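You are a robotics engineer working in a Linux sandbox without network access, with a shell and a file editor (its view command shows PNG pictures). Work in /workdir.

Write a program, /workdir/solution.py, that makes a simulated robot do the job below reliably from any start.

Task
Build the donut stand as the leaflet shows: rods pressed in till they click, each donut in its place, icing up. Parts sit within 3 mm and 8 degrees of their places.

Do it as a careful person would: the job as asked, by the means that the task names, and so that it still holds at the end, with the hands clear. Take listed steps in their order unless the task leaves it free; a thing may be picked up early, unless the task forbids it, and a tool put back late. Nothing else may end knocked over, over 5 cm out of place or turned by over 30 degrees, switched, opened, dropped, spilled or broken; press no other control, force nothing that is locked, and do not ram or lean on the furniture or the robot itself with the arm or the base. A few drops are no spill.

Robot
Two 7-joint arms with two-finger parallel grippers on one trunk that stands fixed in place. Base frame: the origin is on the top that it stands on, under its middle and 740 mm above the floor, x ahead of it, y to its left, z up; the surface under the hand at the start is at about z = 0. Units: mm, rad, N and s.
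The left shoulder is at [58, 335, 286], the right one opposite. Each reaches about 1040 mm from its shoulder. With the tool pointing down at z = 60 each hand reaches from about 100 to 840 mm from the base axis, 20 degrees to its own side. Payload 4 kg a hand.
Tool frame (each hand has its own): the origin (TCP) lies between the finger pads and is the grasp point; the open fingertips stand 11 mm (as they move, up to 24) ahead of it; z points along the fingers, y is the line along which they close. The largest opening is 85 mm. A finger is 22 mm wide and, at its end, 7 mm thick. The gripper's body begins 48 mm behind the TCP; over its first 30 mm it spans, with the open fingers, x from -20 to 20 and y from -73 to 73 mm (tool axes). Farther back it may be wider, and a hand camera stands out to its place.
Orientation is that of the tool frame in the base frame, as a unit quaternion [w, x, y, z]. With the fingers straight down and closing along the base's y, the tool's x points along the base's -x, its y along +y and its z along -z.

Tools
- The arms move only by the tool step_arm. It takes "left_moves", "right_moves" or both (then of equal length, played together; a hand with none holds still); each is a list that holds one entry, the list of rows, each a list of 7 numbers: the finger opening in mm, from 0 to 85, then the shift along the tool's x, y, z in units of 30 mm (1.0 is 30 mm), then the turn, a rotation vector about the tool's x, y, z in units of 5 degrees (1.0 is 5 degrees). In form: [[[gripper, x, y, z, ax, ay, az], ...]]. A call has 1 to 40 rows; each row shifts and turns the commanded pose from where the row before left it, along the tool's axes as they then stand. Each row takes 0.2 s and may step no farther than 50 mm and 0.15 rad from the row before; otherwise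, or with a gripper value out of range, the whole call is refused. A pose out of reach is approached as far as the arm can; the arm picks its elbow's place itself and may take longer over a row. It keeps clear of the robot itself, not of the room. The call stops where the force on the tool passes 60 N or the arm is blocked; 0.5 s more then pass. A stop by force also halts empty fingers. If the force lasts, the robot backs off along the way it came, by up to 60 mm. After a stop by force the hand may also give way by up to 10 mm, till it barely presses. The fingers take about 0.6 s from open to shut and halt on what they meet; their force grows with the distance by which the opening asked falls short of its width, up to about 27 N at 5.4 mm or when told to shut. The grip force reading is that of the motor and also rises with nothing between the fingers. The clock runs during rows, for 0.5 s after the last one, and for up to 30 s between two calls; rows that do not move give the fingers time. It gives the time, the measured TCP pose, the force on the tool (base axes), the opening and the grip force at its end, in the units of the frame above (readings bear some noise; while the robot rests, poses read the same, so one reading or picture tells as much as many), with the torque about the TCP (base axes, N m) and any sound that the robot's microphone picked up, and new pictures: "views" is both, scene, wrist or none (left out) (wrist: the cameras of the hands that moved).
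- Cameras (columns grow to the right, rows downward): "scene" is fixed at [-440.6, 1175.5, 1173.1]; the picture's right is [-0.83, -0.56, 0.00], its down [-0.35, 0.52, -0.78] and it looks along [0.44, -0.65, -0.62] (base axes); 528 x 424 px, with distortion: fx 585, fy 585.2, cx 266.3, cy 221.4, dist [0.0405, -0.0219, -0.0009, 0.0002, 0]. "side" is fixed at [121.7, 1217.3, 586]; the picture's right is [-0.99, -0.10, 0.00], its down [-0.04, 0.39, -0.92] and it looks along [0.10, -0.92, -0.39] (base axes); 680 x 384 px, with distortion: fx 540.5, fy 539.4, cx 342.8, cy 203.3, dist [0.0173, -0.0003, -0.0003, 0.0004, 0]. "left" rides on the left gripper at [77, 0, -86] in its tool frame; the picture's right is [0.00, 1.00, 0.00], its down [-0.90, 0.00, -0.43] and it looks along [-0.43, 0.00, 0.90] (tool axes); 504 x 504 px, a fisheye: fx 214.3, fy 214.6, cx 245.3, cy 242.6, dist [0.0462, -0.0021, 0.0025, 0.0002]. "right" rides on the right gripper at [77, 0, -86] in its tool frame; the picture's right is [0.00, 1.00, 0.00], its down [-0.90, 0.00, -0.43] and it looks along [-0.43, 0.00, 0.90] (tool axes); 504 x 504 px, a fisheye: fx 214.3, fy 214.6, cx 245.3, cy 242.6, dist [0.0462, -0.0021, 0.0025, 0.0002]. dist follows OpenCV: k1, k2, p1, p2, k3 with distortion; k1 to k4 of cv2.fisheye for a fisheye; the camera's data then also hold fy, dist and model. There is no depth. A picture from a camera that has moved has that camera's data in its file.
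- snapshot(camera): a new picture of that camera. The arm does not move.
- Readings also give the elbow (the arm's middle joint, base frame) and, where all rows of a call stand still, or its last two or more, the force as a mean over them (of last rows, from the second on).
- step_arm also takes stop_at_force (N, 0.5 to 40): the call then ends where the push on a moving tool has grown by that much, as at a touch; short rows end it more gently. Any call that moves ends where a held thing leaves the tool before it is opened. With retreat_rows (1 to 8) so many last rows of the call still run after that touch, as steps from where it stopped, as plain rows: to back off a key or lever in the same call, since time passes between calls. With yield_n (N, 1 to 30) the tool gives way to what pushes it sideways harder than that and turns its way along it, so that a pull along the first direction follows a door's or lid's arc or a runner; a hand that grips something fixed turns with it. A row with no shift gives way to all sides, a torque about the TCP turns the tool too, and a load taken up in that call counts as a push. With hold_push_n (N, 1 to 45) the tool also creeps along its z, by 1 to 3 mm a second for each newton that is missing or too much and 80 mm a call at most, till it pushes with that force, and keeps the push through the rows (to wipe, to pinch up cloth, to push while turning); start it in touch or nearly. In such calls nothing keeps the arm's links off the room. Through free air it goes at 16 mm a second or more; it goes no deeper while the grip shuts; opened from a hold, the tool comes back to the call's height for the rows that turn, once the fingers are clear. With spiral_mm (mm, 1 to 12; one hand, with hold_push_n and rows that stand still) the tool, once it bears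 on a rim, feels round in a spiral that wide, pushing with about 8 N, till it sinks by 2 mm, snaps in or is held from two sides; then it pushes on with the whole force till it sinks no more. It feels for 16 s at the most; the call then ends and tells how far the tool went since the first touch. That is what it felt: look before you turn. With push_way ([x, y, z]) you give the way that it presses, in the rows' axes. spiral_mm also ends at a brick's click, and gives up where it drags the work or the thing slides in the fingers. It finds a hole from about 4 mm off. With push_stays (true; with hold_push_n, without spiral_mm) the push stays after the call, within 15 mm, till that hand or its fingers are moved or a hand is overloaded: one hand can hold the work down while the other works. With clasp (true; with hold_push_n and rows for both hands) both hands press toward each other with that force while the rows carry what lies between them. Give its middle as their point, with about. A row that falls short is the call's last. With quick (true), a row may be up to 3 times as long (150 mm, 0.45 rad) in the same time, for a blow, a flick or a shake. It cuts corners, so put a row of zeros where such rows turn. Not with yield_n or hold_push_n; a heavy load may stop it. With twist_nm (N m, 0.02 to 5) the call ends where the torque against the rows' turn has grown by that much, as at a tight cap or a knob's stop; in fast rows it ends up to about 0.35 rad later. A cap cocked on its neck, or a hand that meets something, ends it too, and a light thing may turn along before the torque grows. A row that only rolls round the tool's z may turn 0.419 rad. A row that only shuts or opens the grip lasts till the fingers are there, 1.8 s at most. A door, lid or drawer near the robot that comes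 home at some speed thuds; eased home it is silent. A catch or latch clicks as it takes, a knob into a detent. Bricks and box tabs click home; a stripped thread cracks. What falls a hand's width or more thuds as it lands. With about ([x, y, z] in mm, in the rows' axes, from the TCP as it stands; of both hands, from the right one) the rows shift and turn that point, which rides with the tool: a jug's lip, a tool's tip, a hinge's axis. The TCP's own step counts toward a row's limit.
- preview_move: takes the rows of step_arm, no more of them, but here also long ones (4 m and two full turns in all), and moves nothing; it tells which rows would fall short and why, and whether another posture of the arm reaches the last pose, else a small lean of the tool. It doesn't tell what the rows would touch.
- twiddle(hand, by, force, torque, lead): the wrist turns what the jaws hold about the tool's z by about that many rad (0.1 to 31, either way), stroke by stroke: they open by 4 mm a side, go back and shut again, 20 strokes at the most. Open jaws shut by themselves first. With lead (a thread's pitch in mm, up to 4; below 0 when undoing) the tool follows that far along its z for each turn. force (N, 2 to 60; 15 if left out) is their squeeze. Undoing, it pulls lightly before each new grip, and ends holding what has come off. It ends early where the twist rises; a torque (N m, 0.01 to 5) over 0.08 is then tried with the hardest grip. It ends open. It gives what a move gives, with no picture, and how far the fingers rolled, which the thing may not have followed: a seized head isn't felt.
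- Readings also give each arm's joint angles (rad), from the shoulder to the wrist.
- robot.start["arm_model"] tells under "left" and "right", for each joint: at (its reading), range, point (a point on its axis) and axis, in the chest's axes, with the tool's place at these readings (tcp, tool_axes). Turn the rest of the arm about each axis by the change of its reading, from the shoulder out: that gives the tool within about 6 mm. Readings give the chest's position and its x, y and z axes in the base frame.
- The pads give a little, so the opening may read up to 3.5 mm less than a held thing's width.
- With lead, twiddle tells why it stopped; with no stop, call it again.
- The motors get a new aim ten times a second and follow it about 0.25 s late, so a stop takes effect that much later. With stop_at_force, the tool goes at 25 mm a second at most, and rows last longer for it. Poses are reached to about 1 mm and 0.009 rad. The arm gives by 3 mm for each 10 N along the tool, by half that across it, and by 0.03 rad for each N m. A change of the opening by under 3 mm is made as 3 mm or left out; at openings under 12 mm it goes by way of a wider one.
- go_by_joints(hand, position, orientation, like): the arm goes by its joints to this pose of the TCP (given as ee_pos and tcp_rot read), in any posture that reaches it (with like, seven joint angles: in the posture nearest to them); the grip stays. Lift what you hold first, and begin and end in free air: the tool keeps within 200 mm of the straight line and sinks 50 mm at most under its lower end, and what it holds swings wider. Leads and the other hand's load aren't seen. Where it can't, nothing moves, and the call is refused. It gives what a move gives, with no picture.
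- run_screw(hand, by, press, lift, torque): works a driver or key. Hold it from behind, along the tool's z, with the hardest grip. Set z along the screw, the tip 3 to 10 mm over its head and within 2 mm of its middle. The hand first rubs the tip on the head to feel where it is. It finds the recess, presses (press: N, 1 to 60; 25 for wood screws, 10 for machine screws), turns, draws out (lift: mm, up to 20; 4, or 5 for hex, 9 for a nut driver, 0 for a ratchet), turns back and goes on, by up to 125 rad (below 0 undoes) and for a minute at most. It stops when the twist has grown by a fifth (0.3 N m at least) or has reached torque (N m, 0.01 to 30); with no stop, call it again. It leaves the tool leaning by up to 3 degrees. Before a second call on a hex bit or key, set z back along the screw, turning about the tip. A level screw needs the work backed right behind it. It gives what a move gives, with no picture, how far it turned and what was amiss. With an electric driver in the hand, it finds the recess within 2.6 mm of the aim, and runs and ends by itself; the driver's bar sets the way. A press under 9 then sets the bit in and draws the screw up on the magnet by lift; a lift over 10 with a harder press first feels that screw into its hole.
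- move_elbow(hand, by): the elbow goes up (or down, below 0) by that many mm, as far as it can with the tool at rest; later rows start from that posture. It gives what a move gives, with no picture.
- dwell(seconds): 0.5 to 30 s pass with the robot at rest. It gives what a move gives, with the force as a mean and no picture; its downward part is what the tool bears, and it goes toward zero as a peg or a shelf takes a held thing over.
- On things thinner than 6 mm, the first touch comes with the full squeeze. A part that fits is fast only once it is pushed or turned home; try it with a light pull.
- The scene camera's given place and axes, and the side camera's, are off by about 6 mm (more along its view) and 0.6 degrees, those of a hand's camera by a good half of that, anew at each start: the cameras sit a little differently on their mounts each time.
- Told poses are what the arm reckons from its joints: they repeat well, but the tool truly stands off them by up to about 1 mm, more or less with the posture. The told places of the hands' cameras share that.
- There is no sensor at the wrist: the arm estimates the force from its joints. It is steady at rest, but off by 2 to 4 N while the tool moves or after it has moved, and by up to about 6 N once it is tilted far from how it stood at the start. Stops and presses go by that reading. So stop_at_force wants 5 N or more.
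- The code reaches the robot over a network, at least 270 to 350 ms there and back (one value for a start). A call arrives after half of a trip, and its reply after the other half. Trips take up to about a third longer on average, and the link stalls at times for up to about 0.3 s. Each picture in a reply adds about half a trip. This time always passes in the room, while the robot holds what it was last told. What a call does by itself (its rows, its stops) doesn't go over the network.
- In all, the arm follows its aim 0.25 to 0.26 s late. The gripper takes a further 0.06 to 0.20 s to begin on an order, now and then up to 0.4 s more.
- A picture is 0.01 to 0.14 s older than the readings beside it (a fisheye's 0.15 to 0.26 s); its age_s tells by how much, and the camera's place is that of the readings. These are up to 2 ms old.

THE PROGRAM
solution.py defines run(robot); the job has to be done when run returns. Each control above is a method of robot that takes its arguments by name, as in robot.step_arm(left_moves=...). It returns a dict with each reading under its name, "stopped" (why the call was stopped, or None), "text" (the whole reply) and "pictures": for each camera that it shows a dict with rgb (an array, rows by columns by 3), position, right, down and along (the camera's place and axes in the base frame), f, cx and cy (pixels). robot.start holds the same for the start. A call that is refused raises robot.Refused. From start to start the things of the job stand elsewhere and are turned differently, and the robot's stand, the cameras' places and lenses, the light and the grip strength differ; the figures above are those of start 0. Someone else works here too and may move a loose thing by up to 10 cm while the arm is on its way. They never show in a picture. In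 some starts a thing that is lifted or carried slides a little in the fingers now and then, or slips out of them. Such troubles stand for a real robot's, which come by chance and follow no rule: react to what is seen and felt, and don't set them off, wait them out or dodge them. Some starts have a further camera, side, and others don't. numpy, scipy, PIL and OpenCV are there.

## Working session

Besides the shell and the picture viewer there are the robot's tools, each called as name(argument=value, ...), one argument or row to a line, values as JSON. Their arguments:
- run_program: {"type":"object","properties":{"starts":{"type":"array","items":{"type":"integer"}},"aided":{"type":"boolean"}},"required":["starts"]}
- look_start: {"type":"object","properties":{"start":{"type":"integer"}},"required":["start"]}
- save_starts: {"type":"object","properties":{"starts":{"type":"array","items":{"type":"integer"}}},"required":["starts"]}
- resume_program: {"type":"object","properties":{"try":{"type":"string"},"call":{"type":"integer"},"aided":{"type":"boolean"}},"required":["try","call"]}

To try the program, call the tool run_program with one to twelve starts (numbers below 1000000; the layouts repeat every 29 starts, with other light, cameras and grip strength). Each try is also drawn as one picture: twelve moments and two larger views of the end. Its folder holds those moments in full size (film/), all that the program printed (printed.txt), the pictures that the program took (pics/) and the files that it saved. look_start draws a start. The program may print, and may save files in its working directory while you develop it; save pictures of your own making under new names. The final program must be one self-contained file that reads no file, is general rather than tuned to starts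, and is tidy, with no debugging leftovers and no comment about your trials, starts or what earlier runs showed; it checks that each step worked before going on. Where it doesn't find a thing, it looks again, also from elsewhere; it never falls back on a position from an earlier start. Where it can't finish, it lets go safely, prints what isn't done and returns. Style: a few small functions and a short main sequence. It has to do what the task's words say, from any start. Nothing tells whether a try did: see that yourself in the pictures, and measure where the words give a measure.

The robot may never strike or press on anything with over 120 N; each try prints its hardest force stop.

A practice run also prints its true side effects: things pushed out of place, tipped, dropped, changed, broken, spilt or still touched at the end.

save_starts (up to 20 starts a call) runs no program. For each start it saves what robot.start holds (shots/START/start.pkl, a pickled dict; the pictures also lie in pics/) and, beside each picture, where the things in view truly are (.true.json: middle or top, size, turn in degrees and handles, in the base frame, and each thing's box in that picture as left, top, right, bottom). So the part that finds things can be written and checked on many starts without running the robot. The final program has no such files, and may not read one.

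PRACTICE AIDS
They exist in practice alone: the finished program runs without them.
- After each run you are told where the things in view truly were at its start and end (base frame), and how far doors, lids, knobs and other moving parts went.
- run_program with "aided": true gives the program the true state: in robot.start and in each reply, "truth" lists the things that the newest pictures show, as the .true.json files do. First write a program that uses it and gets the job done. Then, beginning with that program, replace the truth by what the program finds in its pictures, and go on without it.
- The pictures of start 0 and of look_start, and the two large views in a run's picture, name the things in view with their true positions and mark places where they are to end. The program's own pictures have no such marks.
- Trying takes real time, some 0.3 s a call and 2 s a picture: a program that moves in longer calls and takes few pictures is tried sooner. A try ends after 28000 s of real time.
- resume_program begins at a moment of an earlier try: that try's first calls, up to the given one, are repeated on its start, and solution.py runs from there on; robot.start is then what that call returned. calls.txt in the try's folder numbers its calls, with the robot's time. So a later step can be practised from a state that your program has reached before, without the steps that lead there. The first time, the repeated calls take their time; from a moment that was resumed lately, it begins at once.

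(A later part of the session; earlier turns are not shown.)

```bash
cd /workdir && sed -n 620,1180p solution.py
```

```text
    return pose, found / max(sum(traced[3].sum() for traced in traces), 0.2 * sum(len(e[0]) for e in edges))


BRASS_EDGE = np.vstack([square_edge(-38.7, 38.7, SLOT[1] - 6.7, SLOT[1] + 6.7, BASE_TOP, 3)] +
                       [round_edge([*bush, BASE_TOP], 8.3) for bush in BUSHES.values()])
BASE_EDGE = square_edge(-144.2, 144.2, -66.85, 66.85, BASE_TOP, 6)
RACK_EDGE = square_edge(-104.3, 104.3, -138.7, 89.2, RACK_TOP)
RED, GREEN, BLUE = np.eye(3)


def fit_base(picture, guess):
    far_edge = BASE_EDGE[~faces_camera(BASE_EDGE, guess, picture)]
    edges = [(BRASS_EDGE, BLUE, 1), (far_edge, -(RED + GREEN + BLUE) / 3, 0.7)]
    return fit(picture, edges, guess, [2, 2, 0.5, 1], (4, 2))


def fit_rack(picture, guess):
    edge = RACK_EDGE.copy()
    edge[faces_camera(edge, guess, picture), 0, 2] = 0
    return fit(picture, [(edge, BLUE, 1)], guess, [4, 4, 2, 0.5], (7, 4, 2))


def locate(picture, frame, fit_slab, spot_slab):
    """A slab's frame and the share of its edge that was found; if much is missed, it is sought round about."""
    pose, share = fit_slab(picture, [*frame, 0])
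    if share < 0.85:
        rough = spot_slab(picture, frame, 110, frame[2] + np.arange(-30, 31, 3))[1]
        shifts = itertools.product((0, -9, 9), (0, -9, 9), (0, -4, 4))
        best, most = max((fit_slab(picture, [*(start + shift), 0]) for shift in shifts for start in (frame, rough)),
                         key=lambda found: found[1])
        if most > max(0.6, share + 0.1):
            pose, share = fit_slab(picture, [*best[:3], 0])
    return pose[:3], share


def calibrate(pictures, frames):
    """The camera's mounting error and the base's frame, from views of the base's brass from several sides."""
    traces = [trace(p, placed(BRASS_EDGE, pose), 2, BLUE) for p, pose in zip(pictures, frames)]

    def errors(x):
        mounting, frame, slips = x[:6], x[6:9], x[9:].reshape(-1, 4)
        views = [misfit(picture, placed(BRASS_EDGE, np.append(frame, 0) + slip * [1, 1, 0.15, 1]), traced, mounting)
                 for picture, traced, slip in zip(pictures, traces, slips)]
        return np.concatenate([*views, 1.0 * x[9:], 0.15 * mounting[:3], 1.0 * mounting[3:]])

    start = np.concatenate([np.zeros(6), frames[0][:3], np.zeros(4 * len(pictures))])
    start = least_squares(errors, start).x
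    x = least_squares(errors, start, loss='soft_l1', f_scale=0.5).x
    return x[:6], x[6:9]


# ---------------------------------------------------------------- finding a fallen part in any pose

# a ring inside each figure's edge: half width, half height, rise over the cap's middle, and an inner ring's scale
FIGURES = {'rose': (16, 16, 34, 0.55), 'trophy': (17, 10, 42, 0.5), 'horseshoe': (17, 18, 31, 0.82)}


def looks(picture, name, rgb):
    """How much colours look like the part's body, like its print, and like its white card."""
    logs, bright = np.log(rgb + 3), rgb[..., 0] / picture.bench_grey
    red, yellow = logs[..., 0] - logs[..., 1], logs[..., 1] - logs[..., 2]
    card = np.clip(2.5 - 14 * np.ptp(logs, axis=-1), 0, 1) * np.clip(4 * (bright - 1), 0, 1)
    if KIT[name][0] == 'rod':
        return [np.clip((yellow - 0.12) / 0.6, 0, 1)]
    if name == 'sign':
        slate = np.clip(6 * (0.8 - bright), 0, 1) * np.clip(2.5 - 16 * abs(red + 0.03), 0, 1)
        return slate, np.clip(8 * yellow, 0, 1) * (abs(red) < 0.1), card
    cap = likeness(rgb, name)
    return cap, cap if name == 'rose' else np.clip(5 * yellow - 0.4, 0, 1) * (red > 0), card


def spot_strays(pictures, earlier, name, near):
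    """Places that look like the part and did not in the earlier pictures, the likeliest first."""
    def scored(picture):
        return search(picture, lambda rgb, seen: [np.where(seen, looks(picture, name, rgb)[0], 0.2)],
                      [(body, 0, 1), (around, 0, -0.8)], near * [1, 1, 0] + 14 * UP, 330, yaws)

    half = KIT[name][2] / 2 - 2
    body, around, yaws = {'finial': (circle(5), circle(24), [0]),
                          'sign': (field(-30, 30, -6, 6, 3), border(-46, 46, -34, 34), range(0, 180, 10)),
                          'rod': (field(-half, half, 0, 0), field(-half, half, -10, 10, 20), range(0, 180, 2))}[KIT[name][0]]
    places = scored(pictures[0])[0]
    now, before = (np.max([scored(picture)[1] for picture in group], 0) for group in (pictures, earlier))
    news = cv2.GaussianBlur(now - 0.8 * cv2.dilate(before, np.ones((13, 13))).clip(0.2) + 0.16, (0, 0), 1)
    scores = news - np.linalg.norm(places[..., :2] - near[:2], axis=-1) / 700
    peaks = (scores == cv2.dilate(scores, np.ones((31, 31)))) & (news > 0.2)
    return places[peaks][np.argsort(-scores[peaks])]


def showing(picture, name, places, turns, points):
    """The looks of points on the part, for each of its poses."""
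    rgb, seen = picture.read(picture.project(places[:, None] + points @ turns.inv().as_matrix()))
    return np.where(seen, looks(picture, name, rgb), 0.3)


def upright(points):
    return points[:, [0, 2, 1]]


def finial_scores(picture, name, places, turns):
    """How well the cap and the figure show, each by its area in view, for each pose of the cap's middle."""
    see, ring = functools.partial(showing, picture, name, places, turns), circle(1, 16)
    (width, height, rise, hole), lean = FIGURES[name], Rot.from_euler('x', -FIGURE_LEAN, degrees=True)
    middle, front = lean.apply([0, -4.9, rise]), lean.apply([0, -1, 0])
    sight = turns.inv().apply(unit(picture.pose()[0] - places))[:, None]
    across = unit(np.cross(sight, UP))
    out = ring[:, :1] * across + ring[:, 1:2] * np.cross(sight, across)
    rim = 11.5 * unit(out * [1, 1, 0]) + 11 * np.sign(out * UP)
    points = np.hstack([0.4 * rim, 0.8 * rim, rim + 2.5 * out])
    crossing = points - middle - sight * ((points - middle) @ front / (sight @ front))[..., None]
    bare = np.hypot(crossing[..., 0] / (width + 5), crossing[..., 2] / (height + 5)) > 1
    cap = ((see(points)[0] * np.repeat([0.7, 0.7, -0.7], 16) - np.repeat([0.2, 0.2, 0], 16)) * bare).sum(1) / 16
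    inner, beside = (see(middle + lean.apply(upright(points))).mean(-1) for points in (
        np.vstack([ring, hole * ring]) * [width, height, 0], ring[ring[:, 1] > -0.6] * [width + 10, height + 10, 0]))
    (_, ink, card), facing = inner - beside, sight[:, 0] @ front
    stance = np.interp(turns.apply(UP)[:, 2], [-0.7, -0.4, 0.8, 0.95], [-1, 0, 0, 0.1])  # it can't stand on its figure
    return cap + abs(facing) * (1.6 * ink * (facing > 0) + 0.8 * card - 0.2) + stance


def rod_scores(picture, name, places, turns):
    """How well a brass bar of the rod's length shows, for each pose of its middle."""
    def see(alongs, asides):
        points = np.array(list(itertools.product(alongs, asides)))
        return showing(picture, name, places, turns, points[:, :1] * UP + points[:, 1:] * across)[0].mean(-1)

    across = unit(np.cross(turns.inv().apply(picture.pose()[0] - places), UP))[:, None]
    stations = np.linspace(-1, 1, 15) * (KIT[name][2] / 2 - 2)
    ends = see(stations[[0, -1]], (-2, 2)) - see(stations[[0, -1]] + [-6, 6], (-2, 2))
    return see(stations, (-2.5, 0, 2.5)) - see(stations, (-6, 6)) + 0.15 * ends - 0.35


def sign_scores(picture, name, places, turns):
    """How well the plate and the letters in its upper half show, for each pose of its middle."""
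    blank, edge, beside, letters = (showing(picture, name, places, turns, upright(points)).mean(-1) for points in (
        field(-30, 30, -12, -1, 5), border(-34, 34, -16, 16, 5), border(-41, 41, -23, 23, 8), field(-26, 26, 4, 11, 3)))
    return 0.4 * blank[0] + 0.6 * edge[0] - 0.6 * beside[0] + 0.5 * letters[1] - 0.5


def climb(pictures, name, near, reach, climbers=80, tries=25):
    """The pose that shows best in the pictures, by climbing from many; gives its score, place and turn."""
    def score():
        return np.mean([scores_in(picture, name, places, turns) for picture in pictures], 0)

    scores_in = {'rod': rod_scores, 'finial': finial_scores, 'sign': sign_scores}[KIT[name][0]]
    dice = np.random.default_rng(0)
    places, turns = near + dice.normal(0, reach, (20000, 3)), Rot.random(20000, dice)
    best = np.argsort(-score())[:climbers]
    for spread in (5, 4, 3, 2, 1.5, 1, 0.5):
        steps = dice.normal(0, spread, (climbers * tries, 6)) * (np.arange(climbers * tries) % tries > 0)[:, None]
        places = places[best.repeat(tries)] + steps[:, :3] * min(1, reach / 5)
        turns = turns[best.repeat(tries)] * Rot.from_rotvec(steps[:, 3:] / 18)
        scores = score()
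        best = scores.reshape(climbers, tries).argmax(1) + tries * np.arange(climbers)
    return scores.max(), places[scores.argmax()], turns[scores.argmax()]


# ---------------------------------------------------------------- choosing how to take and set a part

ROBOT_BLOCKS = [(0, 0, 0, 0, 0, 58, 80), (-20, 0, 0, 95, 34, 0, 110), (-100, 0, 0, 100, 0, 25, 2000),
                (60, 330, 0, 0, 0, 56, 400), (60, -330, 0, 0, 0, 56, 400)]
ALL_ROUND = tuple(range(0, 360, 20))
FINIAL_PITCHES = (0, -12, 12, -24, 24, -34)


@dataclass
class Grasp:
    """A way to hold a part. The offset leads from its foot to the TCP, with x along the camera's heading."""
    pitch: float
    offset: np.ndarray
    width: float
    slack: float
    headings: tuple = ALL_ROUND
    cost: float = 0.0
    twist: float = 0.0

    @property
    def turn(self):
        return attitude(0, self.pitch) * spin(self.twist)

    @property
    def opening(self):
        return min(85, self.width + self.slack)

    def headings_at(self, part):
        return self.headings if not part.lying else (0, 180) if part.kind == 'rod' else (0,)

    def pose(self, part, heading):
        """The TCP and the tool's turn at the part; for a lying rod, heading 180 makes the other end its foot."""
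        if part.lying and heading:
            part, heading = Part(part.name, part.along(1), part.yaw + 180, -part.axis), 0
        return part.foot + part.axes(heading).apply(self.offset), part.axes(heading) * self.turn


@dataclass
class Approach:
    """A vertical way down to a part or its place: from top by clear to low."""
    cost: float
    heading: float
    turn: Rot
    top: np.ndarray
    clear: np.ndarray
    low: np.ndarray

    def reached_by(self, arm):
        """Brings the hand to clear, if it can go on from there."""
        return arm.jump(self.top, self.turn, [self.clear, self.low]) and arm.move(self.clear)

    def leave(self, arm):
        """Takes the hand straight up, and on to the top."""
        arm.move(np.array([*arm.aim[:2], self.clear[2]]))
        arm.move(self.top)


def tip_offset(pitch, width, above, along=0.0):
    """The offset that brings the pads' lowest corners so far above the part's foot."""
    lean = np.radians(abs(pitch))
    return np.array([along - pitch / 7, 0, above + fingertip(width) * np.cos(lean) + 11 * np.sin(lean)])


def lying_grasp(part, pitch, spot, cost):
    """A hold at a spot along the part, the pads' corners just off the ground; at pitch 90 the hand points down."""
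    corner = attitude(0, pitch).apply([-11 * np.sign(90 - pitch), 0, fingertip(part.width)])
    headings = (90, 270) if part.kind == 'sign' else ALL_ROUND
    return Grasp(pitch, [HALF_THICKNESS[part.kind] - 1.5, 0, spot] - corner, part.width, 14, headings, cost)


def lying_grasps(part):
    """With the flatter ones, a finial or the sign can also be stood up."""
    if part.kind == 'rod':
        return [lying_grasp(part, p, spot, (90 - p) / 30 + abs(spot - part.height / 2) / 40)
                for p in (90, 75, 60, 45) for spot in range(50, part.height - 20, 13)]
    if part.kind == 'finial':
        spots = (45, 18), (55, 18), (35, 18), (70, 18), (90, 11), (110, 4), (125, 4), (90, 20), (90, 2)
        return [lying_grasp(part, p, spot, k / 6) for k, (p, spot) in enumerate(spots)]
    spots = (40, 33), (35, 33), *itertools.product((50, 70, 90, 110, 130), (8, 18, 29))
    return [lying_grasp(part, p, spot, abs(spot - 18) / 30) for p, spot in spots] + [
        Grasp(90, np.array([1.5 - fingertip(part.height), aside, part.height / 2]), part.height, 14, (), twist=twist)
        for aside in (0, -20, 20) for twist in (90, 270)]


def end_grasp(rod, depth):
    """A hold in line with a rod, with so much of it between the fingers."""
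    return Grasp(0, (rod.height - depth + fingertip(rod.width)) * UP, rod.width, 30)


def grasps(part):
    if part.lying:
        return lying_grasps(part)
    if part.kind == 'rod':
        return [Grasp(p, part.height * UP - attitude(0, p).apply([-0.6 * p, 0, -43]), 8, 30, cost=abs(p) / 20)
                for p in (0, -10, 10, -20, 20)]
    if part.kind == 'finial' and part.axis[2] < 1:
        return [Grasp(p, tip_offset(p, 3, 48), 3, 34, (0, 180), abs(p) / 50) for p in FINIAL_PITCHES]
    if part.kind == 'finial':
        return [Grasp(p, tip_offset(p, 23, 4), 23, 14, (askew, 180 + askew), abs(p) / 50 + abs(askew) / 60)
                for p in FINIAL_PITCHES for askew in (0, -12, 12, -22, 22)]
    if part.kind == 'sign':
        faces = [Grasp(p, tip_offset(p, 6, 25, -np.sign(p) * end), 6, 10, (0, 180))
                 for p, end in ((14, 29), (20, 29), (20, 22), (26, 22), (32, 15), (35, 18)) for p in (p, -p)]
        return faces + [Grasp(p, tip_offset(p, 72, 26), 72, 13, (90, 270)) for p in (12, 20, 30, 36, -30, -38)]
    costs = {-48: 0, -42: 0.2} if part.name == 'dough' else {-36: 0, -28: 0.1, 0: 0.2, -15: 0.3}
    return [Grasp(p, tip_offset(p, part.width, 2 if part.kind == 'disc' else 3), part.width, 13, cost=cost)
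            for p, cost in costs.items()]


def gap_at(point, turn, opening, blocks, free_to=0.0):
    """How far the hand stays from the blocks and from the leaflet that leans at the back, behind free_to."""
    points = point + turn.apply(hull(opening))
    if points[hull(opening)[:, 2] < -40, 2].min() < TRAY_TOP + 3:
        return 0
    leaflet = 0.85 * (max(435, free_to) + 0.6 * points[:, 2] - points[:, 0])
    return min(clearance(points, blocks), leaflet[points[:, 2] < 275].min(initial=100))


def approach(side, part, grasp, heading, blocks):
    """The approach to the part from a heading, or None where the arm or the hand has no room."""
    low, turn = grasp.pose(part, heading)
    tops = [(apart(block, low), block[6]) for block in blocks if block[6] < 300] + [(0, part.along(1)[2])]
    clear = low + UP * max(60, max(top for distance, top in tops if distance < 130) + 15 - part.foot[2])
    top = aloft(side, clear, turn, max(160, *(top for _, top in tops)) + 60 + grasp.offset[2])
    room = best_posture(side, [top, clear, low], turn)[1]
    other_arm = (85, -480 * SIGN[side], 0, 10, 150, 75, 2000)
    free_to = max(part.foot[0], part.along(1)[0]) + min(part.width / 2, 27)
    feeling = low + 3 * part.lying * UP
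    gap = gap_at(feeling, turn, grasp.opening, [*blocks, other_arm], free_to) if room > -0.04 else 0
    cost = 6 / (max(gap, 0) + 1) + 0.15 / (max(room, 0) + 0.1) + 8 * part.lying * abs(turn.apply([0, 1, 0])[2])
    return Approach(cost, heading, turn, top, clear, low) if gap > 1.5 else None


def let_go_early(goal, grasp, rod):
    """How far above its place a ring must be let go, so that the rod does not reach the hand."""
    points = grasp.offset + grasp.turn.apply(hull(grasp.width))
    roof = points[np.hypot(points[:, 0], points[:, 1]) < 8, 2].min(initial=500)
    return max(0.0, rod.foot[2] + rod.height + 6 - roof - goal.foot[2])


def setting(bench, side, part, goal, grasp):
    """The approaches to a part's goal; with one that was taken lying, the hand may come low over the slabs."""
    blocks = bench.blocks(part if part.home else None) + (bench.slabs() if part.lying else [])
    early = let_go_early(goal, grasp, pile[0]) if goal.is_ring and (pile := bench.pile(goal.foot)) else 0
    raised = Part(goal.name, goal.foot + early * UP, goal.yaw, goal.axis)
    ways = [way for heading in grasp.headings_at(goal) if (way := approach(side, raised, grasp, heading, blocks))]
    for way in ways:
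        way.cost += early / 25
    return ways


def turning_cost(part, taken, set_down):
    """Finials must keep their front; the sign reads the same from both sides."""
    return 0 if taken == set_down or part.lying else {'finial': np.inf, 'sign': 3}.get(part.kind, 0)


# ---------------------------------------------------------------- the bench


class Bench:
    """What is known of the bench: the base, the rack, the loose parts and those that are built in."""

    def __init__(self, robot):
        self.arms = {side: Arm(robot, side) for side in SIGN}
        self.base = self.rack = self.busy = self.mishap = None
        self.loose, self.built, self.fences, self.tray, self.first_pictures = [], [], [], [], []
        self.setbacks = collections.Counter()

    @property
    def load(self):
        return self.arms[self.busy].load

    def use(self, side):
        """Gives the arm, with the other out of its way."""
        if self.busy != side:
            self.arms[OTHER[side]].park()
        self.busy = side
        return self.arms[side]

    def parts_but(self, name):
        """The parts that might be taken for this one; a rod may lie on top of others."""
        return [part for part in self.loose + self.built
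                if part.name != name and (KIT[name][0] != 'rod' or part.kind == 'rod')]

    def update(self, part):
        """Notes where a loose part, of which there is only one, is now."""
        self.loose = [other for other in self.loose if other.name != part.name] + [part]

    def slabs(self):
        return [(*self.base, 144, 67, 0, BASE_TOP), (*at(self.rack, [0, -25, 0])[:2], self.rack[2], 104, 114, 0, RACK_TOP)]

    def blocks(self, without=None):
        """What the hand has to keep clear of as it goes for a part, leaving out that part and what it rests on."""
        parts = [part for part in self.loose + self.built if part is not without]
        ground = min(self.floor(without.along(share)) for share in (0.1, 0.5)) if without else np.inf
        slabs = [slab for slab in self.slabs() if slab[6] > ground]
        pegs = [(x, y, 0, 0, 0, 3, z + 10) for x, y, z in at(self.rack, PEGS)] if without and without.lying else []
        return ROBOT_BLOCKS + self.fences + slabs + pegs + [block for part in parts for block in part.blocks()]

    def look(self, arm, without=None):
        """A picture in which what the parts hide is marked."""
        return arm.look().behind(part for part in self.loose + self.built if part is not without)

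    def floor(self, place):
        """The height of what a part would lie on."""
        for frame, edge in ((self.rack, RACK_EDGE), (self.base, BASE_EDGE)):
            local, corners = within(frame, place), edge[:, 0]
            if (local > corners.min(0))[:2].all() and (local < corners.max(0))[:2].all():
                return corners[0, 2]
        return TRAY_TOP if not self.tray or min(apart(place, spot) for spot in self.tray) < 62 else 0.0

    def in_rack(self, name):
        return Part(name, at(self.rack, KIT[name][3]), self.rack[2], racked=True)

    def pile(self, place):
        """What is built in at a place, from the rod on."""
        return [part for part in self.built if apart(part.foot, place) < 10]

    def goal(self, name, place):
        """The part as it is to sit."""
        kind = KIT[name][0]
        foot = at(self.base, [*BUSHES.get(place, SLOT), SEAT if kind in ('rod', 'sign') else BASE_TOP])
        pile = self.pile(foot)
        if kind == 'finial':
            foot[2] = pile[0].foot[2] + pile[0].height - CAP_DEPTH
        elif kind in ('disc', 'donut'):
            foot[2] += sum(part.height for part in pile[1:])
        return Part(name, foot, self.base[2])

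    def measure(self, which, picture, least=0.0):
        """Measures the base or the rack anew, with what stands on it; tells whether it was found.

        A shift of less than the least is put down to the picture."""
        old, in_rack = getattr(self, which), [part for part in self.loose if part.racked]
        riders, *ways = (self.built, fit_base, spot_base) if which == 'base' else (in_rack, fit_rack, spot_rack)
        frame, share = locate(picture, old, *ways)
        if share > 0.45 and apart(frame, old) >= least:
            for part in riders:
                part.foot, part.yaw = at(frame, within(old, part.foot)), part.yaw + frame[2] - old[2]
            setattr(self, which, frame)
        return share > 0.45


def calibration_views(bench, side):
    """Poses above the base from well spread headings, as pairs of a high and a low point."""
    middle, chosen = at(bench.base, [0, 0, BASE_TOP]), []
    for pitch, count in ((0, 3), (-30, 2)):
        views = []
        for yaw in range(0, 360, 15):
            turn = attitude(yaw, pitch)
            low = aloft(side, middle - turn.apply([50, 0, 110]), turn, 0)
            high = aloft(side, low, turn, 250)
            if (turn.inv().apply(middle - low)[0] > 20 and best_posture(side, [high, low], turn)[1] > 0.1
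                    and min(gap_at(p, turn, 85, bench.blocks()) for p in (low, (low + high) / 2)) > 20):
                views.append((yaw, turn, high, low))
        chosen += max(itertools.combinations(views, min(count, len(views))), key=lambda group: min(
            (abs((a[0] - b[0] + 180) % 360 - 180) for a, b in itertools.combinations(group, 2)), default=0))
    return chosen


def calibrate_arm(bench, side):
    arm, pictures, poses = bench.use(side), [], []
    for _, turn, high, low in calibration_views(bench, side):
        if not (arm.swing(high, turn, [low]) and arm.reaches([low])):
            continue
        for point in ([high, low] if not pictures else [low]):
            arm.move(point)
            picture = arm.look()
            frame = spot_base(picture, bench.base, 120)[1]
            pose, share = fit(picture, [(BRASS_EDGE, BLUE, 1)], [*frame, 0], [4, 4, 2, 4])
            if share > 0.6:
                pictures.append(picture)
                poses.append(pose)
        arm.move(high)
    if len(pictures) > 1:
        arm.mounting[:], bench.base = calibrate(pictures, poses)


def look_over(bench, first=0):
    """Pictures of the whole bench from high above: each time round there are more, from other places."""
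    pictures = []
    for x, shift in np.roll([(330, 0), (260, 150), (400, -150)], -first, 0):
        for side, y in (('right', -620), ('right', -200), ('left', 220)):
            arm = bench.use(side)
            if arm.jump(np.array([x, y + shift, 330.0]), attitude(180)):
                pictures.append(arm.look().behind(bench.built))
        yield pictures


def clearest(spot, pictures):
    return max((spot(p, [270, p.pose()[0][1]], 260) for p in pictures), key=lambda found: found[0])


def find_rings(bench, pictures, name):
    """The discs or donuts of a kind that are not yet built in, each as seen from nearest above."""
    floor, rise = (RACK_TOP, 11) if name == 'disc' else (TRAY_TOP, 21)
    found = []
    for picture in pictures:
        camera = picture.pose()[0]
        for score, place in spot_rings(picture, name, np.array([270, camera[1], floor + rise]), 300):
            ground = bench.floor(place)
            place = camera + (place - camera) * (ground + rise - camera[2]) / (place[2] - camera[2])
            found += [(score - apart(place, camera) / 1500, place - rise * UP)] if score > 0.47 else []
    parts = []
    for _, foot in sorted(found, key=lambda f: -f[0]):
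        if all(apart(foot, part.foot) > 40 for part in parts):
            parts.append(Part(name, foot))
    return parts[:3 - sum(part.name == name for part in bench.built)]


def take_stock(bench, pictures):
    """Finds the loose parts anew; tells whether all are there."""
    done = [part.name for part in bench.built]
    bench.loose = [bench.in_rack(name) for name, (*_, home) in KIT.items() if home and name not in done]
    for name in ('disc' if done.count('disc') < 3 else 'dough', 'chocolate', 'strawberry', 'vanilla'):
        bench.loose += find_rings(bench, pictures, name)
    return len(bench.loose) + len(bench.built) == len(STEPS)


def survey(bench):
    """Finds everything from high above and calibrates both cameras on the base."""
    for arm in bench.arms.values():
        arm.rise()
    for pictures in look_over(bench):
        (base_score, bench.base), (rack_score, bench.rack) = (clearest(s, pictures) for s in (spot_base, spot_rack))
        if take_stock(bench, pictures) and base_score > 0.5 and rack_score > 0.75:
            break
    if base_score < 0.4 or rack_score < 0.6:
        raise Trouble('the base or the rack is not to be seen')
    left = max(part.foot[1] for part in bench.loose)
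    right = at(bench.rack, RACK_EDGE[:, 0])[:, 1].min()
    bench.fences = [(300, left + 295, 0, 500, 200, 0, 100), (300, right - 230, 0, 500, 200, 0, 70)]
    for side in SIGN:
        calibrate_arm(bench, side)
    bench.rack = clearest(spot_rack, pictures)[1]
    take_stock(bench, pictures)
    bench.tray = [part.foot for part in bench.loose if part.kind == 'donut']
    bench.first_pictures = [picture.behind(part for part in bench.loose if part.racked) for picture in pictures]


# ---------------------------------------------------------------- taking a part


@dataclass
class Load:
    """A part in a hand, and the heading from which it was taken; its foot lies at inside, in the tool frame."""
    arm: Arm
    part: Part
    grasp: Grasp
    heading: float
    inside: np.ndarray

    def foot(self):
        return self.arm.point + self.arm.turn.apply(self.inside)

    def found_at(self, foot):
        self.inside = self.arm.turn.inv().apply(foot - self.arm.point)

    def bring(self, foot, stride=40, **feel):
        """Moves the foot to a point, from where the readings put it now."""
        return self.arm.move(self.arm.aim + foot - self.foot(), stride, **feel)

    def sightings(self):
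        """Where a donut shows between the fingers."""
        if self.part.kind != 'donut':
            return []
        return [place for _, place in spot_rings(self.arm.look(), self.part.name, self.foot() + 21 * UP, 10)]

    def is_there(self):
        """A donut is held so lightly that it may be seen where it is not felt."""
        return self.arm.holds() or bool(self.sightings())


def ways_to(bench, part, holds, blocks):
    """Ways to get the fingers to a part, as cost, side, part, grasp and approach; little room costs."""
    return [(way.cost + hold.cost + 0.5 * (side != bench.busy), side, part, hold, way)
            for side, hold in itertools.product(SIGN, holds) for heading in hold.headings_at(part)
            if (way := approach(side, part, hold, heading, blocks))]


def options(bench, goal):
    """Ways to a part that suits the goal, by which the hand also has room to set it there."""
    parts, found = [part for part in bench.loose if part.name == goal.name], []
    if parts and parts[0].lying and goal.kind == 'rod':
        return ways_to(bench, parts[0], grasps(parts[0]), bench.blocks(parts[0]))
    for side, grasp in itertools.product(SIGN, grasps(parts[0]) if parts else []):
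        settings = setting(bench, side, parts[0], goal, grasp)
        cost = grasp.cost + 0.3 * (side != bench.busy) + 0.5 * bench.setbacks[goal.name, side, grasp.pitch]
        for part in parts if settings else []:
            blocks, headings = bench.blocks(part), grasp.headings_at(part)
            for way in filter(None, (approach(side, part, grasp, heading, blocks) for heading in headings)):
                onward = min(s.cost + turning_cost(part, way.heading, s.heading) for s in settings)
                found.append((cost + way.cost + onward, side, part, grasp, way))
    return [choice for choice in found if choice[0] < np.inf]


def measure_lean(picture, rod):
    """A rod that has been handled may lean in its hole."""
    score, top = spot_rod_end(picture, rod.along(1), True)
    if score < 0.5 or apart(top, rod.foot) > rod.height / 6.5:
        raise Trouble('it does not stand where it was sought')
    if apart(top, rod.foot) > 3:
        pivot = rod.foot + 8 * UP
        rod.axis = unit(top - pivot)
        rod.foot = pivot - 8 * rod.axis
```

```bash
cd /workdir && sed -n 1180,1740p solution.py
```

```text
        rod.foot = pivot - 8 * rod.axis


def measure_ring(picture, part, reach):
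    """Where a disc or donut is, within reach of where it is thought to be."""
    found = spot_rings(picture, part.name, part.foot + UP * min(part.height, 21), reach)
    if not found:
        raise Trouble('it is not where it should be')
    guess = Part(part.name, np.array([*found[0][1][:2], part.foot[2]]))
    pose, share = fit(picture, [(outline(guess, picture), None, 1)], [*guess.foot[:2], 0, guess.foot[2]],
                      [2, 2, 0.01, 0.3], (4, 2))
    return np.array([*pose[:2], part.foot[2]]) if share > 0.4 else guess.foot


def reach_round(arm, part, low, up):
    """Lowers the open fingers round the part; beside one that lies they feel for the ground. Gives their place."""
    arm.move(low + 55 * up)
    arm.move(low + 40 * up)
    if not arm.move(arm.aim + low + 8 * part.lying * up - arm.point, 10, stop_at_force=7):
        raise Trouble('the fingers met something')
    if part.lying and not arm.sink(15):
        low = arm.point + 1.2 * UP
        arm.move(low)
    return low


def shut_gently(arm):
    """Shuts on a donut no farther than it takes to feel it."""
    for opening in (49, 47.5, 46):
        arm.grip(opening + 9, opening + 6, opening + 3, opening)
        felt = np.mean([arm.rest() for _ in range(4)])
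        if felt > 0.7:
            break


def close_on(bench, arm, part, grasp, way):
    """Shuts the fingers on the part and lifts it."""
    (low, turn), up = grasp.pose(part, way.heading), UP if part.lying else part.axis
    arm.face(turn)
    low = reach_round(arm, part, low, up)
    if part.is_ring and apart(measure_ring(bench.look(arm, part), part, 15), part.foot) > 4:
        raise Trouble('it is not between the fingers')
    if part.kind == 'donut':
        shut_gently(arm)
    else:
        arm.grip(0)
        arm.rest()
    if not arm.holds() or not -12 < arm.width - grasp.width < 3:
        arm.grip(grasp.opening)
        raise Trouble('the fingers missed it')
    foot = low - (turn * grasp.turn.inv()).apply(grasp.offset)
    arm.load = Load(arm, part, grasp, way.heading, arm.turn.inv().apply(foot - arm.point) * [1, 0, 1])
    bench.loose.remove(part)
    arm.move(low + 25 * up, 8)
    arm.move(arm.aim + way.clear - way.low - 25 * UP)
    arm.move(way.top)


def go_over(bench, choices):
    """Brings an open hand over a part by the cheapest choice that the arm can do; gives arm, part, grasp and way."""
    for _, side, part, grasp, way in sorted(choices, key=lambda choice: choice[0])[:6]:
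        arm = bench.use(side)
        arm.grip(grasp.opening)
        if way.reached_by(arm):
            return arm, part, grasp, way
    raise Trouble('it is not to be seen, or no hand has room at it')


def present(arm, inside, heading, pitch):
    """Takes a hand to its own side of the robot's front, to pass a level rod; gives where it is to go from there."""
    aside = np.array([0.0, SIGN[arm.side], 0.0])
    turn = Rot.from_euler('x', -90 * aside[1], degrees=True) * attitude(heading, pitch)
    point = np.array([430.0, 0.0, 310.0]) - turn.apply(inside)
    if not arm.jump(point + 90 * aside, turn, [point - 70 * aside]):
        raise Trouble('the hands do not get together')
    return point


def change_hands(bench, grasp, inside):
    """The other hand shuts on the rod; then the first lets go and draws back."""
    rod, giver, taker = bench.load.part, bench.load.arm, bench.arms[OTHER[bench.busy]]
    taker.grip(0)
    taker.rest()
    if not taker.holds():
        raise Trouble('the other hand missed it')
    taker.load, bench.busy = Load(taker, bench.in_rack(rod.name), grasp, 0, inside), taker.side
    giver.grip(40)
    giver.move(giver.aim - 80 * giver.facing.apply(UP))
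    taker.move(taker.aim + [0, 100 * SIGN[taker.side], 0])
    giver.park()
    taker.face(attitude(180))


def hand_over(bench):
    """Passes a rod to the other hand, which feels for its free end and takes it there, crosswise to the first."""
    load, giver, taker = bench.load, bench.load.arm, bench.arms[OTHER[bench.busy]]
    taker.grip(0)
    out, ready = np.array([0.0, SIGN[taker.side], 0.0]), present(taker, 50 * UP, 180, 0)
    giver.move(present(giver, load.inside, out[1] * (-90 if load.grasp.pitch > 0 else 90), load.grasp.pitch))
    taker.move(ready)
    if taker.move(ready - 55 * out, CREEP, stop_at_force=TOUCH):
        raise Trouble('its end is not felt')
    pads = giver.point + giver.turn.apply([[x, 0, fingertip(8)] for x in (-11, 11)])
    touch, depth = taker.point, min(40, ((taker.point - pads) @ out).min() - fingertip(0) - 4)
    taker.move(touch + 4 * out)
    taker.grip(30)
    taker.move(touch - depth * out, 10, stop_at_force=TOUCH)
    grasp = end_grasp(load.part, (touch - taker.point) @ out)
    change_hands(bench, grasp, grasp.offset)


def turn_round(bench, rod):
    """Draws a rod out of its bush; the other hand takes it by the middle, and hands it back the other way round."""
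    bench.update(rod)
    close_on(bench, *go_over(bench, ways_to(bench, rod, [end_grasp(rod, 28)], bench.blocks(rod))))
    load, taker, half = bench.load, bench.arms[OTHER[bench.busy]], rod.height / 2
    taker.grip(36)
    ready = present(taker, 10 * UP, 90 * SIGN[taker.side], 90)
    load.arm.move(present(load.arm, load.inside - half * UP, 180, 0))
    taker.move(ready, 10, stop_at_force=TOUCH)
    change_hands(bench, Grasp(-90, np.array([-10, 0, half]), 8, 30), np.array([-half, 0, 10]))
    hand_over(bench)


def take(bench, goal):
    """Picks up a part for a goal; a rod that lies is passed on, till a hand that can set it holds it by its end."""
    arm, part, grasp, way = go_over(bench, options(bench, goal))
    arm.move(way.low + 70 * UP)
    if part.is_ring:
        part.foot = measure_ring(bench.look(arm, part), part, 25)
    elif part.racked and not bench.measure('rack', bench.look(arm)):
        raise Trouble('the rack is not where it was')
    if part.kind == 'rod' and not part.lying and bench.setbacks[part.name]:
        measure_lean(arm.look(), part)
    close_on(bench, arm, part, grasp, way)
    if part.kind == 'rod' and part.lying:
        hand_over(bench)
        if all(way.cost > 0.8 for way in setting(bench, bench.busy, bench.load.part, goal, bench.load.grasp)):
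            hand_over(bench)


# ---------------------------------------------------------------- setting a part

# where to try for a hole, in turn, with x along the hand's heading
TRIES = sorted(np.vstack([[0, 0, 0], field(-2.6, 2.6, -2.6, 2.6, 1.29)]), key=lambda p: np.hypot(p[0], 1.3 * p[1]))[:22]


def touch_down(load, spot):
    """Touches a rod down on a level spot, to learn how far it stands out of the fingers."""
    load.bring(spot + 28 * UP)
    if load.bring(spot - 10 * UP, CREEP, stop_at_force=TOUCH):
        raise Trouble('the rod does not touch down')
    load.found_at(np.array([*load.foot()[:2], spot[2]]))
    load.bring(spot + 4 * UP)


def measure_foot(load):
    """Looks at a held rod's foot against the white base."""
    picture, (x, y, z) = load.arm.look(), load.foot()
    pose, share = fit(picture, [(outline(Part(load.part.name, load.foot()), picture), BLUE, 1)], [x, y, 0, z],
                      [2, 2, 0.01, 0.01], (4, 2))
    if share > 0.5:
        load.found_at(pose[[0, 1, 3]])


def thread(load, mouth, depth, above=12):
    """Lowers the foot through the mouth; where it lands on the rim, lifts it and tries a little aside.

    Tells whether it then came to bear on something, short of the depth."""
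    arm = load.arm
    for offset in TRIES:
        spot = mouth + spin(heading_of(arm.facing)).apply(offset)
        load.bring(spot + above * UP)
        free = load.bring(spot - 5 * UP, CREEP, stop_at_force=TOUCH) and arm.sink(depth - 5)
        sunk = mouth[2] - load.foot()[2]
        if free or sunk > 6:
            return not free
        above = 4 - sunk
        arm.move(arm.aim + 4 * UP)
    raise Trouble('it does not go in')


def release(load):
    load.arm.grip(load.grasp.opening)
    load.arm.move(load.arm.aim + 15 * UP, 8)


def set_rod(bench, goal, way, mouth):
    """Presses it down till it clicks; if that takes much, it slides up in the fingers till the palm bears on it."""
    load, arm = bench.load, bench.load.arm
    touch_down(load, mouth + arm.facing.apply([0, 15, 0]))
    measure_foot(load)
    arm.clicks = 0
    thread(load, mouth, BASE_TOP - SEAT + 3, above=4)
    if not arm.clicks and load.foot()[2] > SEAT + 3.5:
        raise Trouble('it jams in the bush')
    with contextlib.suppress(Trouble):
        while not arm.clicks and arm.force[2] < 50 and arm.point[2] + 48 > goal.height:
            arm.move(arm.aim - 3 * UP)
    arm.move(arm.point)


def set_ring(bench, goal, way, mouth):
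    """Leads it down its rod."""
    load, arm = bench.load, bench.load.arm
    ahead = spin(heading_of(arm.turn)).apply([1, 0, 0])
    for place in load.sightings()[:1]:
        load.found_at(load.foot() + 0.5 * ((place - load.foot()) @ ahead) * ahead)
    level = (way.low - load.grasp.offset)[2] + (0.5 if goal.kind == 'disc' else 1.5)
    thread(load, mouth, mouth[2] - level)
    for _ in range(3):
        if load.foot()[2] > level + 4:
            arm.sink(arm.aim[2] - arm.point[2] + load.foot()[2] - level)


def set_on(bench, goal, way, mouth):
    """Lowers a finial onto its rod, or the sign into the slot, till it rests."""
    if not thread(bench.load, mouth, mouth[2] - goal.foot[2] + 5):
        raise Trouble('it does not come to rest in its place')


def is_felt(bench, part):
    """Whether a pinch finds the sign, or a finial's flat figure, which it also turns true to the base."""
    flat = part.figure() if part.kind == 'finial' else part
    arm, _, pinch, way = go_over(bench, ways_to(bench, flat, grasps(flat), bench.blocks(part)))
    if not arm.move(way.low, 10, stop_at_force=7):
        raise Trouble('the fingers met something')
    arm.grip(0)
    there = max(0.8, pinch.width - 4) < arm.width < pinch.width + 6
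    arm.grip(pinch.opening)
    way.leave(arm)
    return there


def carry(bench, goal, grasp):
    """Brings the load above its goal; gives the way by which it is to go down."""
    load = bench.load
    ways = setting(bench, load.arm.side, load.part, goal, grasp)
    costs = [way.cost + turning_cost(load.part, load.heading, way.heading) for way in ways]
    for k in np.argsort(costs)[:5]:
        if costs[k] < np.inf and ways[k].reached_by(load.arm):
            return ways[k]
    raise Trouble('its place is out of reach')


def build_in(bench, place):
    """Carries the load to its place, measures the base once more, and sets it there."""
    load, goal = bench.load, bench.goal(bench.load.part.name, place)
    arm, way = load.arm, carry(bench, goal, load.grasp)
    level = max((part.along(1)[2] for part in bench.pile(goal.foot)), default=BASE_TOP)
    load.bring(np.array([*goal.foot[:2], level + (55 if level == BASE_TOP else 35)]))
    bench.measure('base', bench.look(arm).behind([Part(goal.name, load.foot(), goal.yaw)]))
    goal = bench.goal(goal.name, place)
    arm.face(load.grasp.pose(goal, way.heading)[1])
    setter = set_ring if goal.is_ring else set_rod if goal.kind == 'rod' else set_on
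    try:
        setter(bench, goal, way, np.array([*goal.foot[:2], level]))
    except Slipped:
        if goal.kind == 'rod':
            raise
        print(f'The {goal.name} slipped as it was set down.')
    release(load)
    check(bench, goal, arm, way)


def is_seen(picture, ring, below):
    """Whether a ring shows in its place; as white icing may glare, it is enough if it hides the ring below."""
    def shows(part):
        return bool(spot_rings(picture, part.name, part.foot + min(part.height, 21) * UP, 8))

    return shows(ring) or (below.is_ring and not shows(below))


def check(bench, part, arm, way):
    """Counts the part as built in, if a ring is then seen in its place, a rod has clicked, or the others are felt."""
    arm.move(np.array([*arm.aim[:2], way.clear[2]]))
    pile = bench.pile(part.foot)
    bench.built.append(part)
    bench.measure('base', bench.look(arm), least=3)
    seen = part.is_ring and is_seen(arm.look(), part, pile[-1])
    way.leave(arm)
    if not (seen if part.is_ring else arm.clicks if part.kind == 'rod' else is_felt(bench, part)):
        bench.built.remove(part)
        raise Silent('it did not click') if part.kind == 'rod' else Trouble('it is not in its place')


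# ---------------------------------------------------------------- making mishaps good


def put_down(bench, goal):
    """Sets the load down on level ground."""
    load = bench.load
    way = carry(bench, goal, load.grasp)
    load.arm.sink(way.clear[2] - way.low[2] + 6)
    release(load)
    way.leave(load.arm)


def stand_back(bench):
    """Sets the load down in its place in the rack, or a ring where it lay."""
    load, name = bench.load, bench.load.part.name
    home = bench.in_rack(name) if load.part.home else load.part
    way = carry(bench, home, load.grasp)
    if home.home:
        load.bring(home.foot + 60 * UP)
        bench.measure('rack', bench.look(load.arm))
        home = bench.in_rack(name)
    if home.kind == 'rod':
        touch_down(load, at(bench.rack, [home.home[0] + 16, home.home[1], RACK_TOP]))
    thread(load, home.foot + 12 * UP, 17 if home.home else 12, above=16)
    release(load)
    way.leave(load.arm)


def free_hand(bench):
    """Gets the working hand empty and above everything; a load that can't go back is let go where it touches down."""
    arm = bench.arms[bench.busy]
    bench.mishap = arm.point
    try:
        bench.arms[OTHER[arm.side]].park()
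        arm.rise()
        if arm.load:
            bench.setbacks[arm.load.part.name, arm.side, arm.load.grasp.pitch] += 1
            if arm.load.part.lying:
                put_down(bench, arm.load.part)
            else:
                stand_back(bench)
    except Trouble as trouble:
        print(f'Freeing the hand: {trouble}.')
        if arm.load:
            arm.sink(arm.load.foot()[2])
            release(arm.load)
        arm.rise()


def look_again(bench, name):
    """Finds the loose parts anew, and the base and the rack if they have been moved; gives the pictures."""
    for pictures in look_over(bench, bench.setbacks[name] // 2):
        for which, frame in (('base', bench.base), ('rack', bench.rack)):
            bench.measure(which, min(pictures, key=lambda picture: apart(picture.pose()[0], frame)), least=5)
        if take_stock(bench, pictures):
            break
    return pictures


def views_of(bench, spot):
    """Pictures of a spot from round about above it, or else from the robot's front; none if no hand gets there."""
    def plan(side, middle, yaw, height):
        turn = attitude(yaw)
        points = middle + circle(90, 4) - turn.apply([77, 0, height])
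        gap = min(gap_at(point, turn, 85, bench.blocks()) for point in points)
        return min(best_posture(side, points, turn)[1], (gap - 25) / 50) - height / 1000, turn, points

    sides = sorted(SIGN, key=lambda side: -SIGN[side] * spot[1])
    for shift, side in itertools.product((0, 70, 140), sides):
        middle = spot + shift * unit([400, 0, spot[2]] - spot)
        room, turn, points = max((plan(side, middle, yaw, height) for yaw in ALL_ROUND for height in (115, 165, 230)),
                                 key=lambda found: found[0])
        if room > -0.2 and bench.use(side).jump(aloft(side, points[0], turn, 290), turn, points):
            arm = bench.arms[side]
            pictures = [arm.look() for point in points if arm.move(point)]
            arm.rise()
            return pictures
    return []


def as_it_lies(bench, name, middle, turn):
    """A part that is not upright, from its middle and its turn; a sign that is nearly level lies flat."""
    (kind, _, height, _), (across, normal, axis) = KIT[name], turn.as_matrix().T
    yaw = bearing_of(axis)
    if kind == 'sign' and abs(normal[2]) > 0.98 and middle[2] < bench.floor(middle) + 6:
        axis = unit(axis * [1, 1, 0])
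    elif kind == 'sign':
        yaw += np.degrees(np.arctan(across[2] / (across @ np.cross(UP, axis))))
    return Part(name, middle - (11 if kind == 'finial' else height / 2) * axis, yaw, axis)


def measure_stray(bench, name, spot):
    """The part as it lies about a spot, or a finial or the sign as it stands there; None if it is not there."""
    others, home, spot = bench.parts_but(name), bench.in_rack(name), np.array([*spot[:2], 20])
    if not (views := [view.behind(others) for view in views_of(bench, spot)]):
        return None
    score, middle, turn = climb(views, name, climb(views, name, spot, 16)[1], 2)
    rise, yaw, is_home = turn.apply(UP)[2], bearing_of(turn.apply([1, 0, 0])), apart(middle, home.foot) < 7
    if score < 0.15 or (home.kind == 'rod' and abs(rise) > 0.75):
        return None
    if is_home and (abs(rise) > 0.75 if name == 'sign' else rise > 0.75 and np.cos(np.radians(yaw - home.yaw)) > 0.97):
        return home
    if rise < 0.75:
        return as_it_lies(bench, name, middle, turn)
    return Part(name, np.array([*middle[:2], bench.floor(middle)]), yaw)


def find_stray(bench, pictures, goal):
    """Looks for a part that may have fallen, and works it free; a finial or the sign is also stood up."""
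    now = [picture.behind(bench.parts_but(goal.name)) for picture in pictures]
    spots = [*spot_strays(now, bench.first_pictures, goal.name, bench.mishap)[:3], bench.mishap]
    part = next(filter(None, (measure_stray(bench, goal.name, spot) for spot in spots)), None)
    for turn in range(5):
        if not part or part.racked:
            return part
        bench.update(part)
        is_stuck = part.lying and turn == 0 and np.linalg.norm(bench.mishap - part.along(0.5)) < 80
        if not is_stuck and (part.kind == 'rod' or not part.lying) and options(bench, goal):
            return part
        place = part.kind != 'rod' and not is_stuck and resting_place(bench, part)
        part = shift(bench, place) if place else shove(bench, part)
        part = measure_stray(bench, goal.name, part.along(0.2 if part.kind == 'finial' else 0.5))
    raise Trouble('it does not come free')


def resting_place(bench, part):
    """Where a stray can be stood, else laid so that it can; a finial that stands cramped is moved by its figure."""
    def cost(*stages):
        bench.update(stages[0])
        first = min((choice[0] for choice in options(bench, stages[1])), default=np.inf)
        return first + (cost(*stages[1:]) if len(stages) > 2 and first < np.inf else 0)

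    def laid(spot, yaw):
        axis = spin(yaw).apply([1, 0, 0])
        return Part(name, spot + HALF_THICKNESS[part.kind] * UP - part.height / 2 * axis, yaw, axis)

    def stood(spot):
        return bench.in_rack(name) if name == 'sign' else Part(name, spot)

    name, spots = part.name, [*at(bench.rack, [[x, 45, RACK_TOP] for x in (-37, 37)])]
    spots += [np.mean(bench.tray, 0)] * (name != 'sign')  # the sign would not show on the tray
    direct = [(part, stood(spot)) for spot in spots if name != 'sign' or part.axis[2] in (0, 1)]
    if name != 'sign' and not part.lying:
        direct = [(part.figure(), Part(name, spot, yaw).figure()) for spot in spots for yaw in (90, 180, 270)]
    detours = [(part, laid(spot, yaw), stood(spot)) for spot in spots for yaw in range(0, 360, 45) if part.lying]
    for routes in filter(None, (direct, detours)):
        least, route = min(((cost(*route), route) for route in routes), key=lambda found: found[0])
        bench.update(route[0])
        if least < np.inf:
            return route[1]
    return None


def shift(bench, goal):
    """Takes a stray and sets it down as the goal, which it gives back."""
    take(bench, goal)
    if goal.kind == 'finial' and not goal.lying:
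        bench.load.grasp.slack = 34  # wide enough to let the figure out
    if goal.racked:
        stand_back(bench)
    else:
        put_down(bench, goal)
    return goal


def shoves(bench, part):
    """Where shut fingertips might be set, behind a part or on its back, with the push from there and its cost."""
    def gain(push):
        gaps = [clearance(body + share * push, blocks) for share in np.linspace(0, 1, 7)]
        return (min(40, gaps[-1]) + 3 * (min(gaps) - gaps[0])) / 5 - np.linalg.norm(push) / 50

    blocks, body = bench.blocks(part), np.array([part.along(share) for share in (0, 0.5, 1)])
    middle, half = part.along(0.17 if part.kind == 'finial' else 0.5), HALF_THICKNESS[part.kind]
    corners = np.vstack([body + part.axes(0).apply([0, side * part.width / 2, 0]) for side in (-1, 1)])
    for way in circle(1, 16):
        push, back = max((length * way for length in (45, 90, 135)), key=gain), ((middle - corners) @ way).max() + 15
        behind = np.array([*(middle - back * way)[:2], max(corners[:, 2].min() - half, bench.floor(middle - back * way))])
        if behind[2] < middle[2]:
            yield Part(part.name, behind + 10 * UP, bearing_of(way)), push, np.random.uniform(0, 2) - gain(push)
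        yield Part(part.name, middle + half * UP, bearing_of(way)), push, (1 if part.kind == 'rod' else 7) - gain(push)


def shove(bench, part):
    """Moves a part that lies too cramped to be taken toward open ground; gives it as it should lie now."""
    tips = [Grasp(p, tip_offset(p, 0, 0), 0, 0, (0, 90, 180, 270), abs(p) / 40) for p in (0, -20, 20, -35, 35)]
    blocks, pushes, choices = bench.blocks(part), {}, []
    for start, push, cost in shoves(bench, part):
        pushes[start] = push
        choices += [(cost + more, side, start, tip, way) for more, side, _, tip, way in ways_to(bench, start, tips, blocks)
                    if all(gap_at(way.low + share * push, way.turn, 0, blocks) > 1 for share in (0.3, 0.6, 1))]
    arm, start, _, way = go_over(bench, choices)
    if not (arm.sink(way.clear[2] - way.low[2] - 6) and arm.sink(14)):
        arm.move(arm.point - 1.5 * UP)
    before = arm.point
    arm.move(arm.aim + pushes[start], 4, stop_at_force=10)
    moved = Part(part.name, part.foot + 0.7 * (arm.point - before), part.yaw, part.axis)
    arm.rise()
    return moved


def turn_over(bench, donut):
    """Stands a donut on its rim on the tray, takes a new hold with the hand more upright, and tips it on from there."""
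    def headings(spot):
        return [way.heading for way in setting(bench, arm.side, donut, spot, upright)]

    take(bench, donut)
    load, arm, pitch = bench.load, bench.load.arm, bench.load.grasp.pitch
    middle = load.inside + load.grasp.turn.inv().apply(donut.height / 2 * UP)
    leaning, upright = (Grasp(p, [22, 0, 27] - attitude(0, p).apply(middle), donut.width, 13) for p in (pitch + 90, pitch + 52))
    free = [Part(donut.name, spot) for spot in bench.tray if all(apart(spot, part.foot) > 70 for part in bench.loose)]
    spot = max(free or [donut], key=lambda spot: len(headings(spot)))
    leaning.headings = headings(spot)
    way = carry(bench, spot, leaning)
    arm.move(way.low, 10)
    if not arm.rows_through([upright.pose(spot, way.heading)]):
        raise Trouble('there is no room to turn it over')
    arm.grip(leaning.opening)
    arm.glide(*upright.pose(spot, way.heading))
    shut_gently(arm)
    arm.move(arm.aim + 8 * UP)
    arm.glide(way.low + 8 * UP, way.turn)
    arm.move(way.low + 3 * UP)
    release(load)
    way.leave(arm)


def make_good(bench, name, place):
    """Looks again after a mishap. A part that has not strayed is sought in the rack, a rod also loose in its bush."""
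    pictures = look_again(bench, name)
    for donut in [part for part in bench.loose if part.name == 'dough'][:1]:
        turn_over(bench, donut)
        look_again(bench, name)
    kind, *_, home = KIT[name]
    if home:
        goal, in_bush = bench.goal(name, place), kind == 'rod' and bench.setbacks[name] % 2 == 0
        bench.update(find_stray(bench, pictures, goal) or (goal if in_bush else bench.in_rack(name)))


# ---------------------------------------------------------------- the job


def do_step(bench, name, place):
    """Builds one part in; after a mishap it frees the hand, looks again and begins anew."""
    last = None
    for _ in range(10):
        try:
            if isinstance(last, Silent):
                turn_round(bench, bench.goal(name, place))
            else:
                if last:
                    make_good(bench, name, place)
                take(bench, bench.goal(name, place))
            return build_in(bench, place)
        except Trouble as trouble:
            last = trouble
            print(f'The {name} ({place}): {trouble}.')
            bench.setbacks[name] += 1
            free_hand(bench)
    raise Trouble(f'the {name} could not be built in')


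def run(robot):
    bench = Bench(robot)
    try:
        survey(bench)
        for name, place in STEPS:
            do_step(bench, name, place)
    except Trouble as trouble:
        print(f'Stopped: {trouble}. Not done:', ', '.join(f'{n} ({p})' for n, p in STEPS[len(bench.built):]))
    else:
        print('The donut stand is built.')
    for arm in bench.arms.values():
        arm.park()
```

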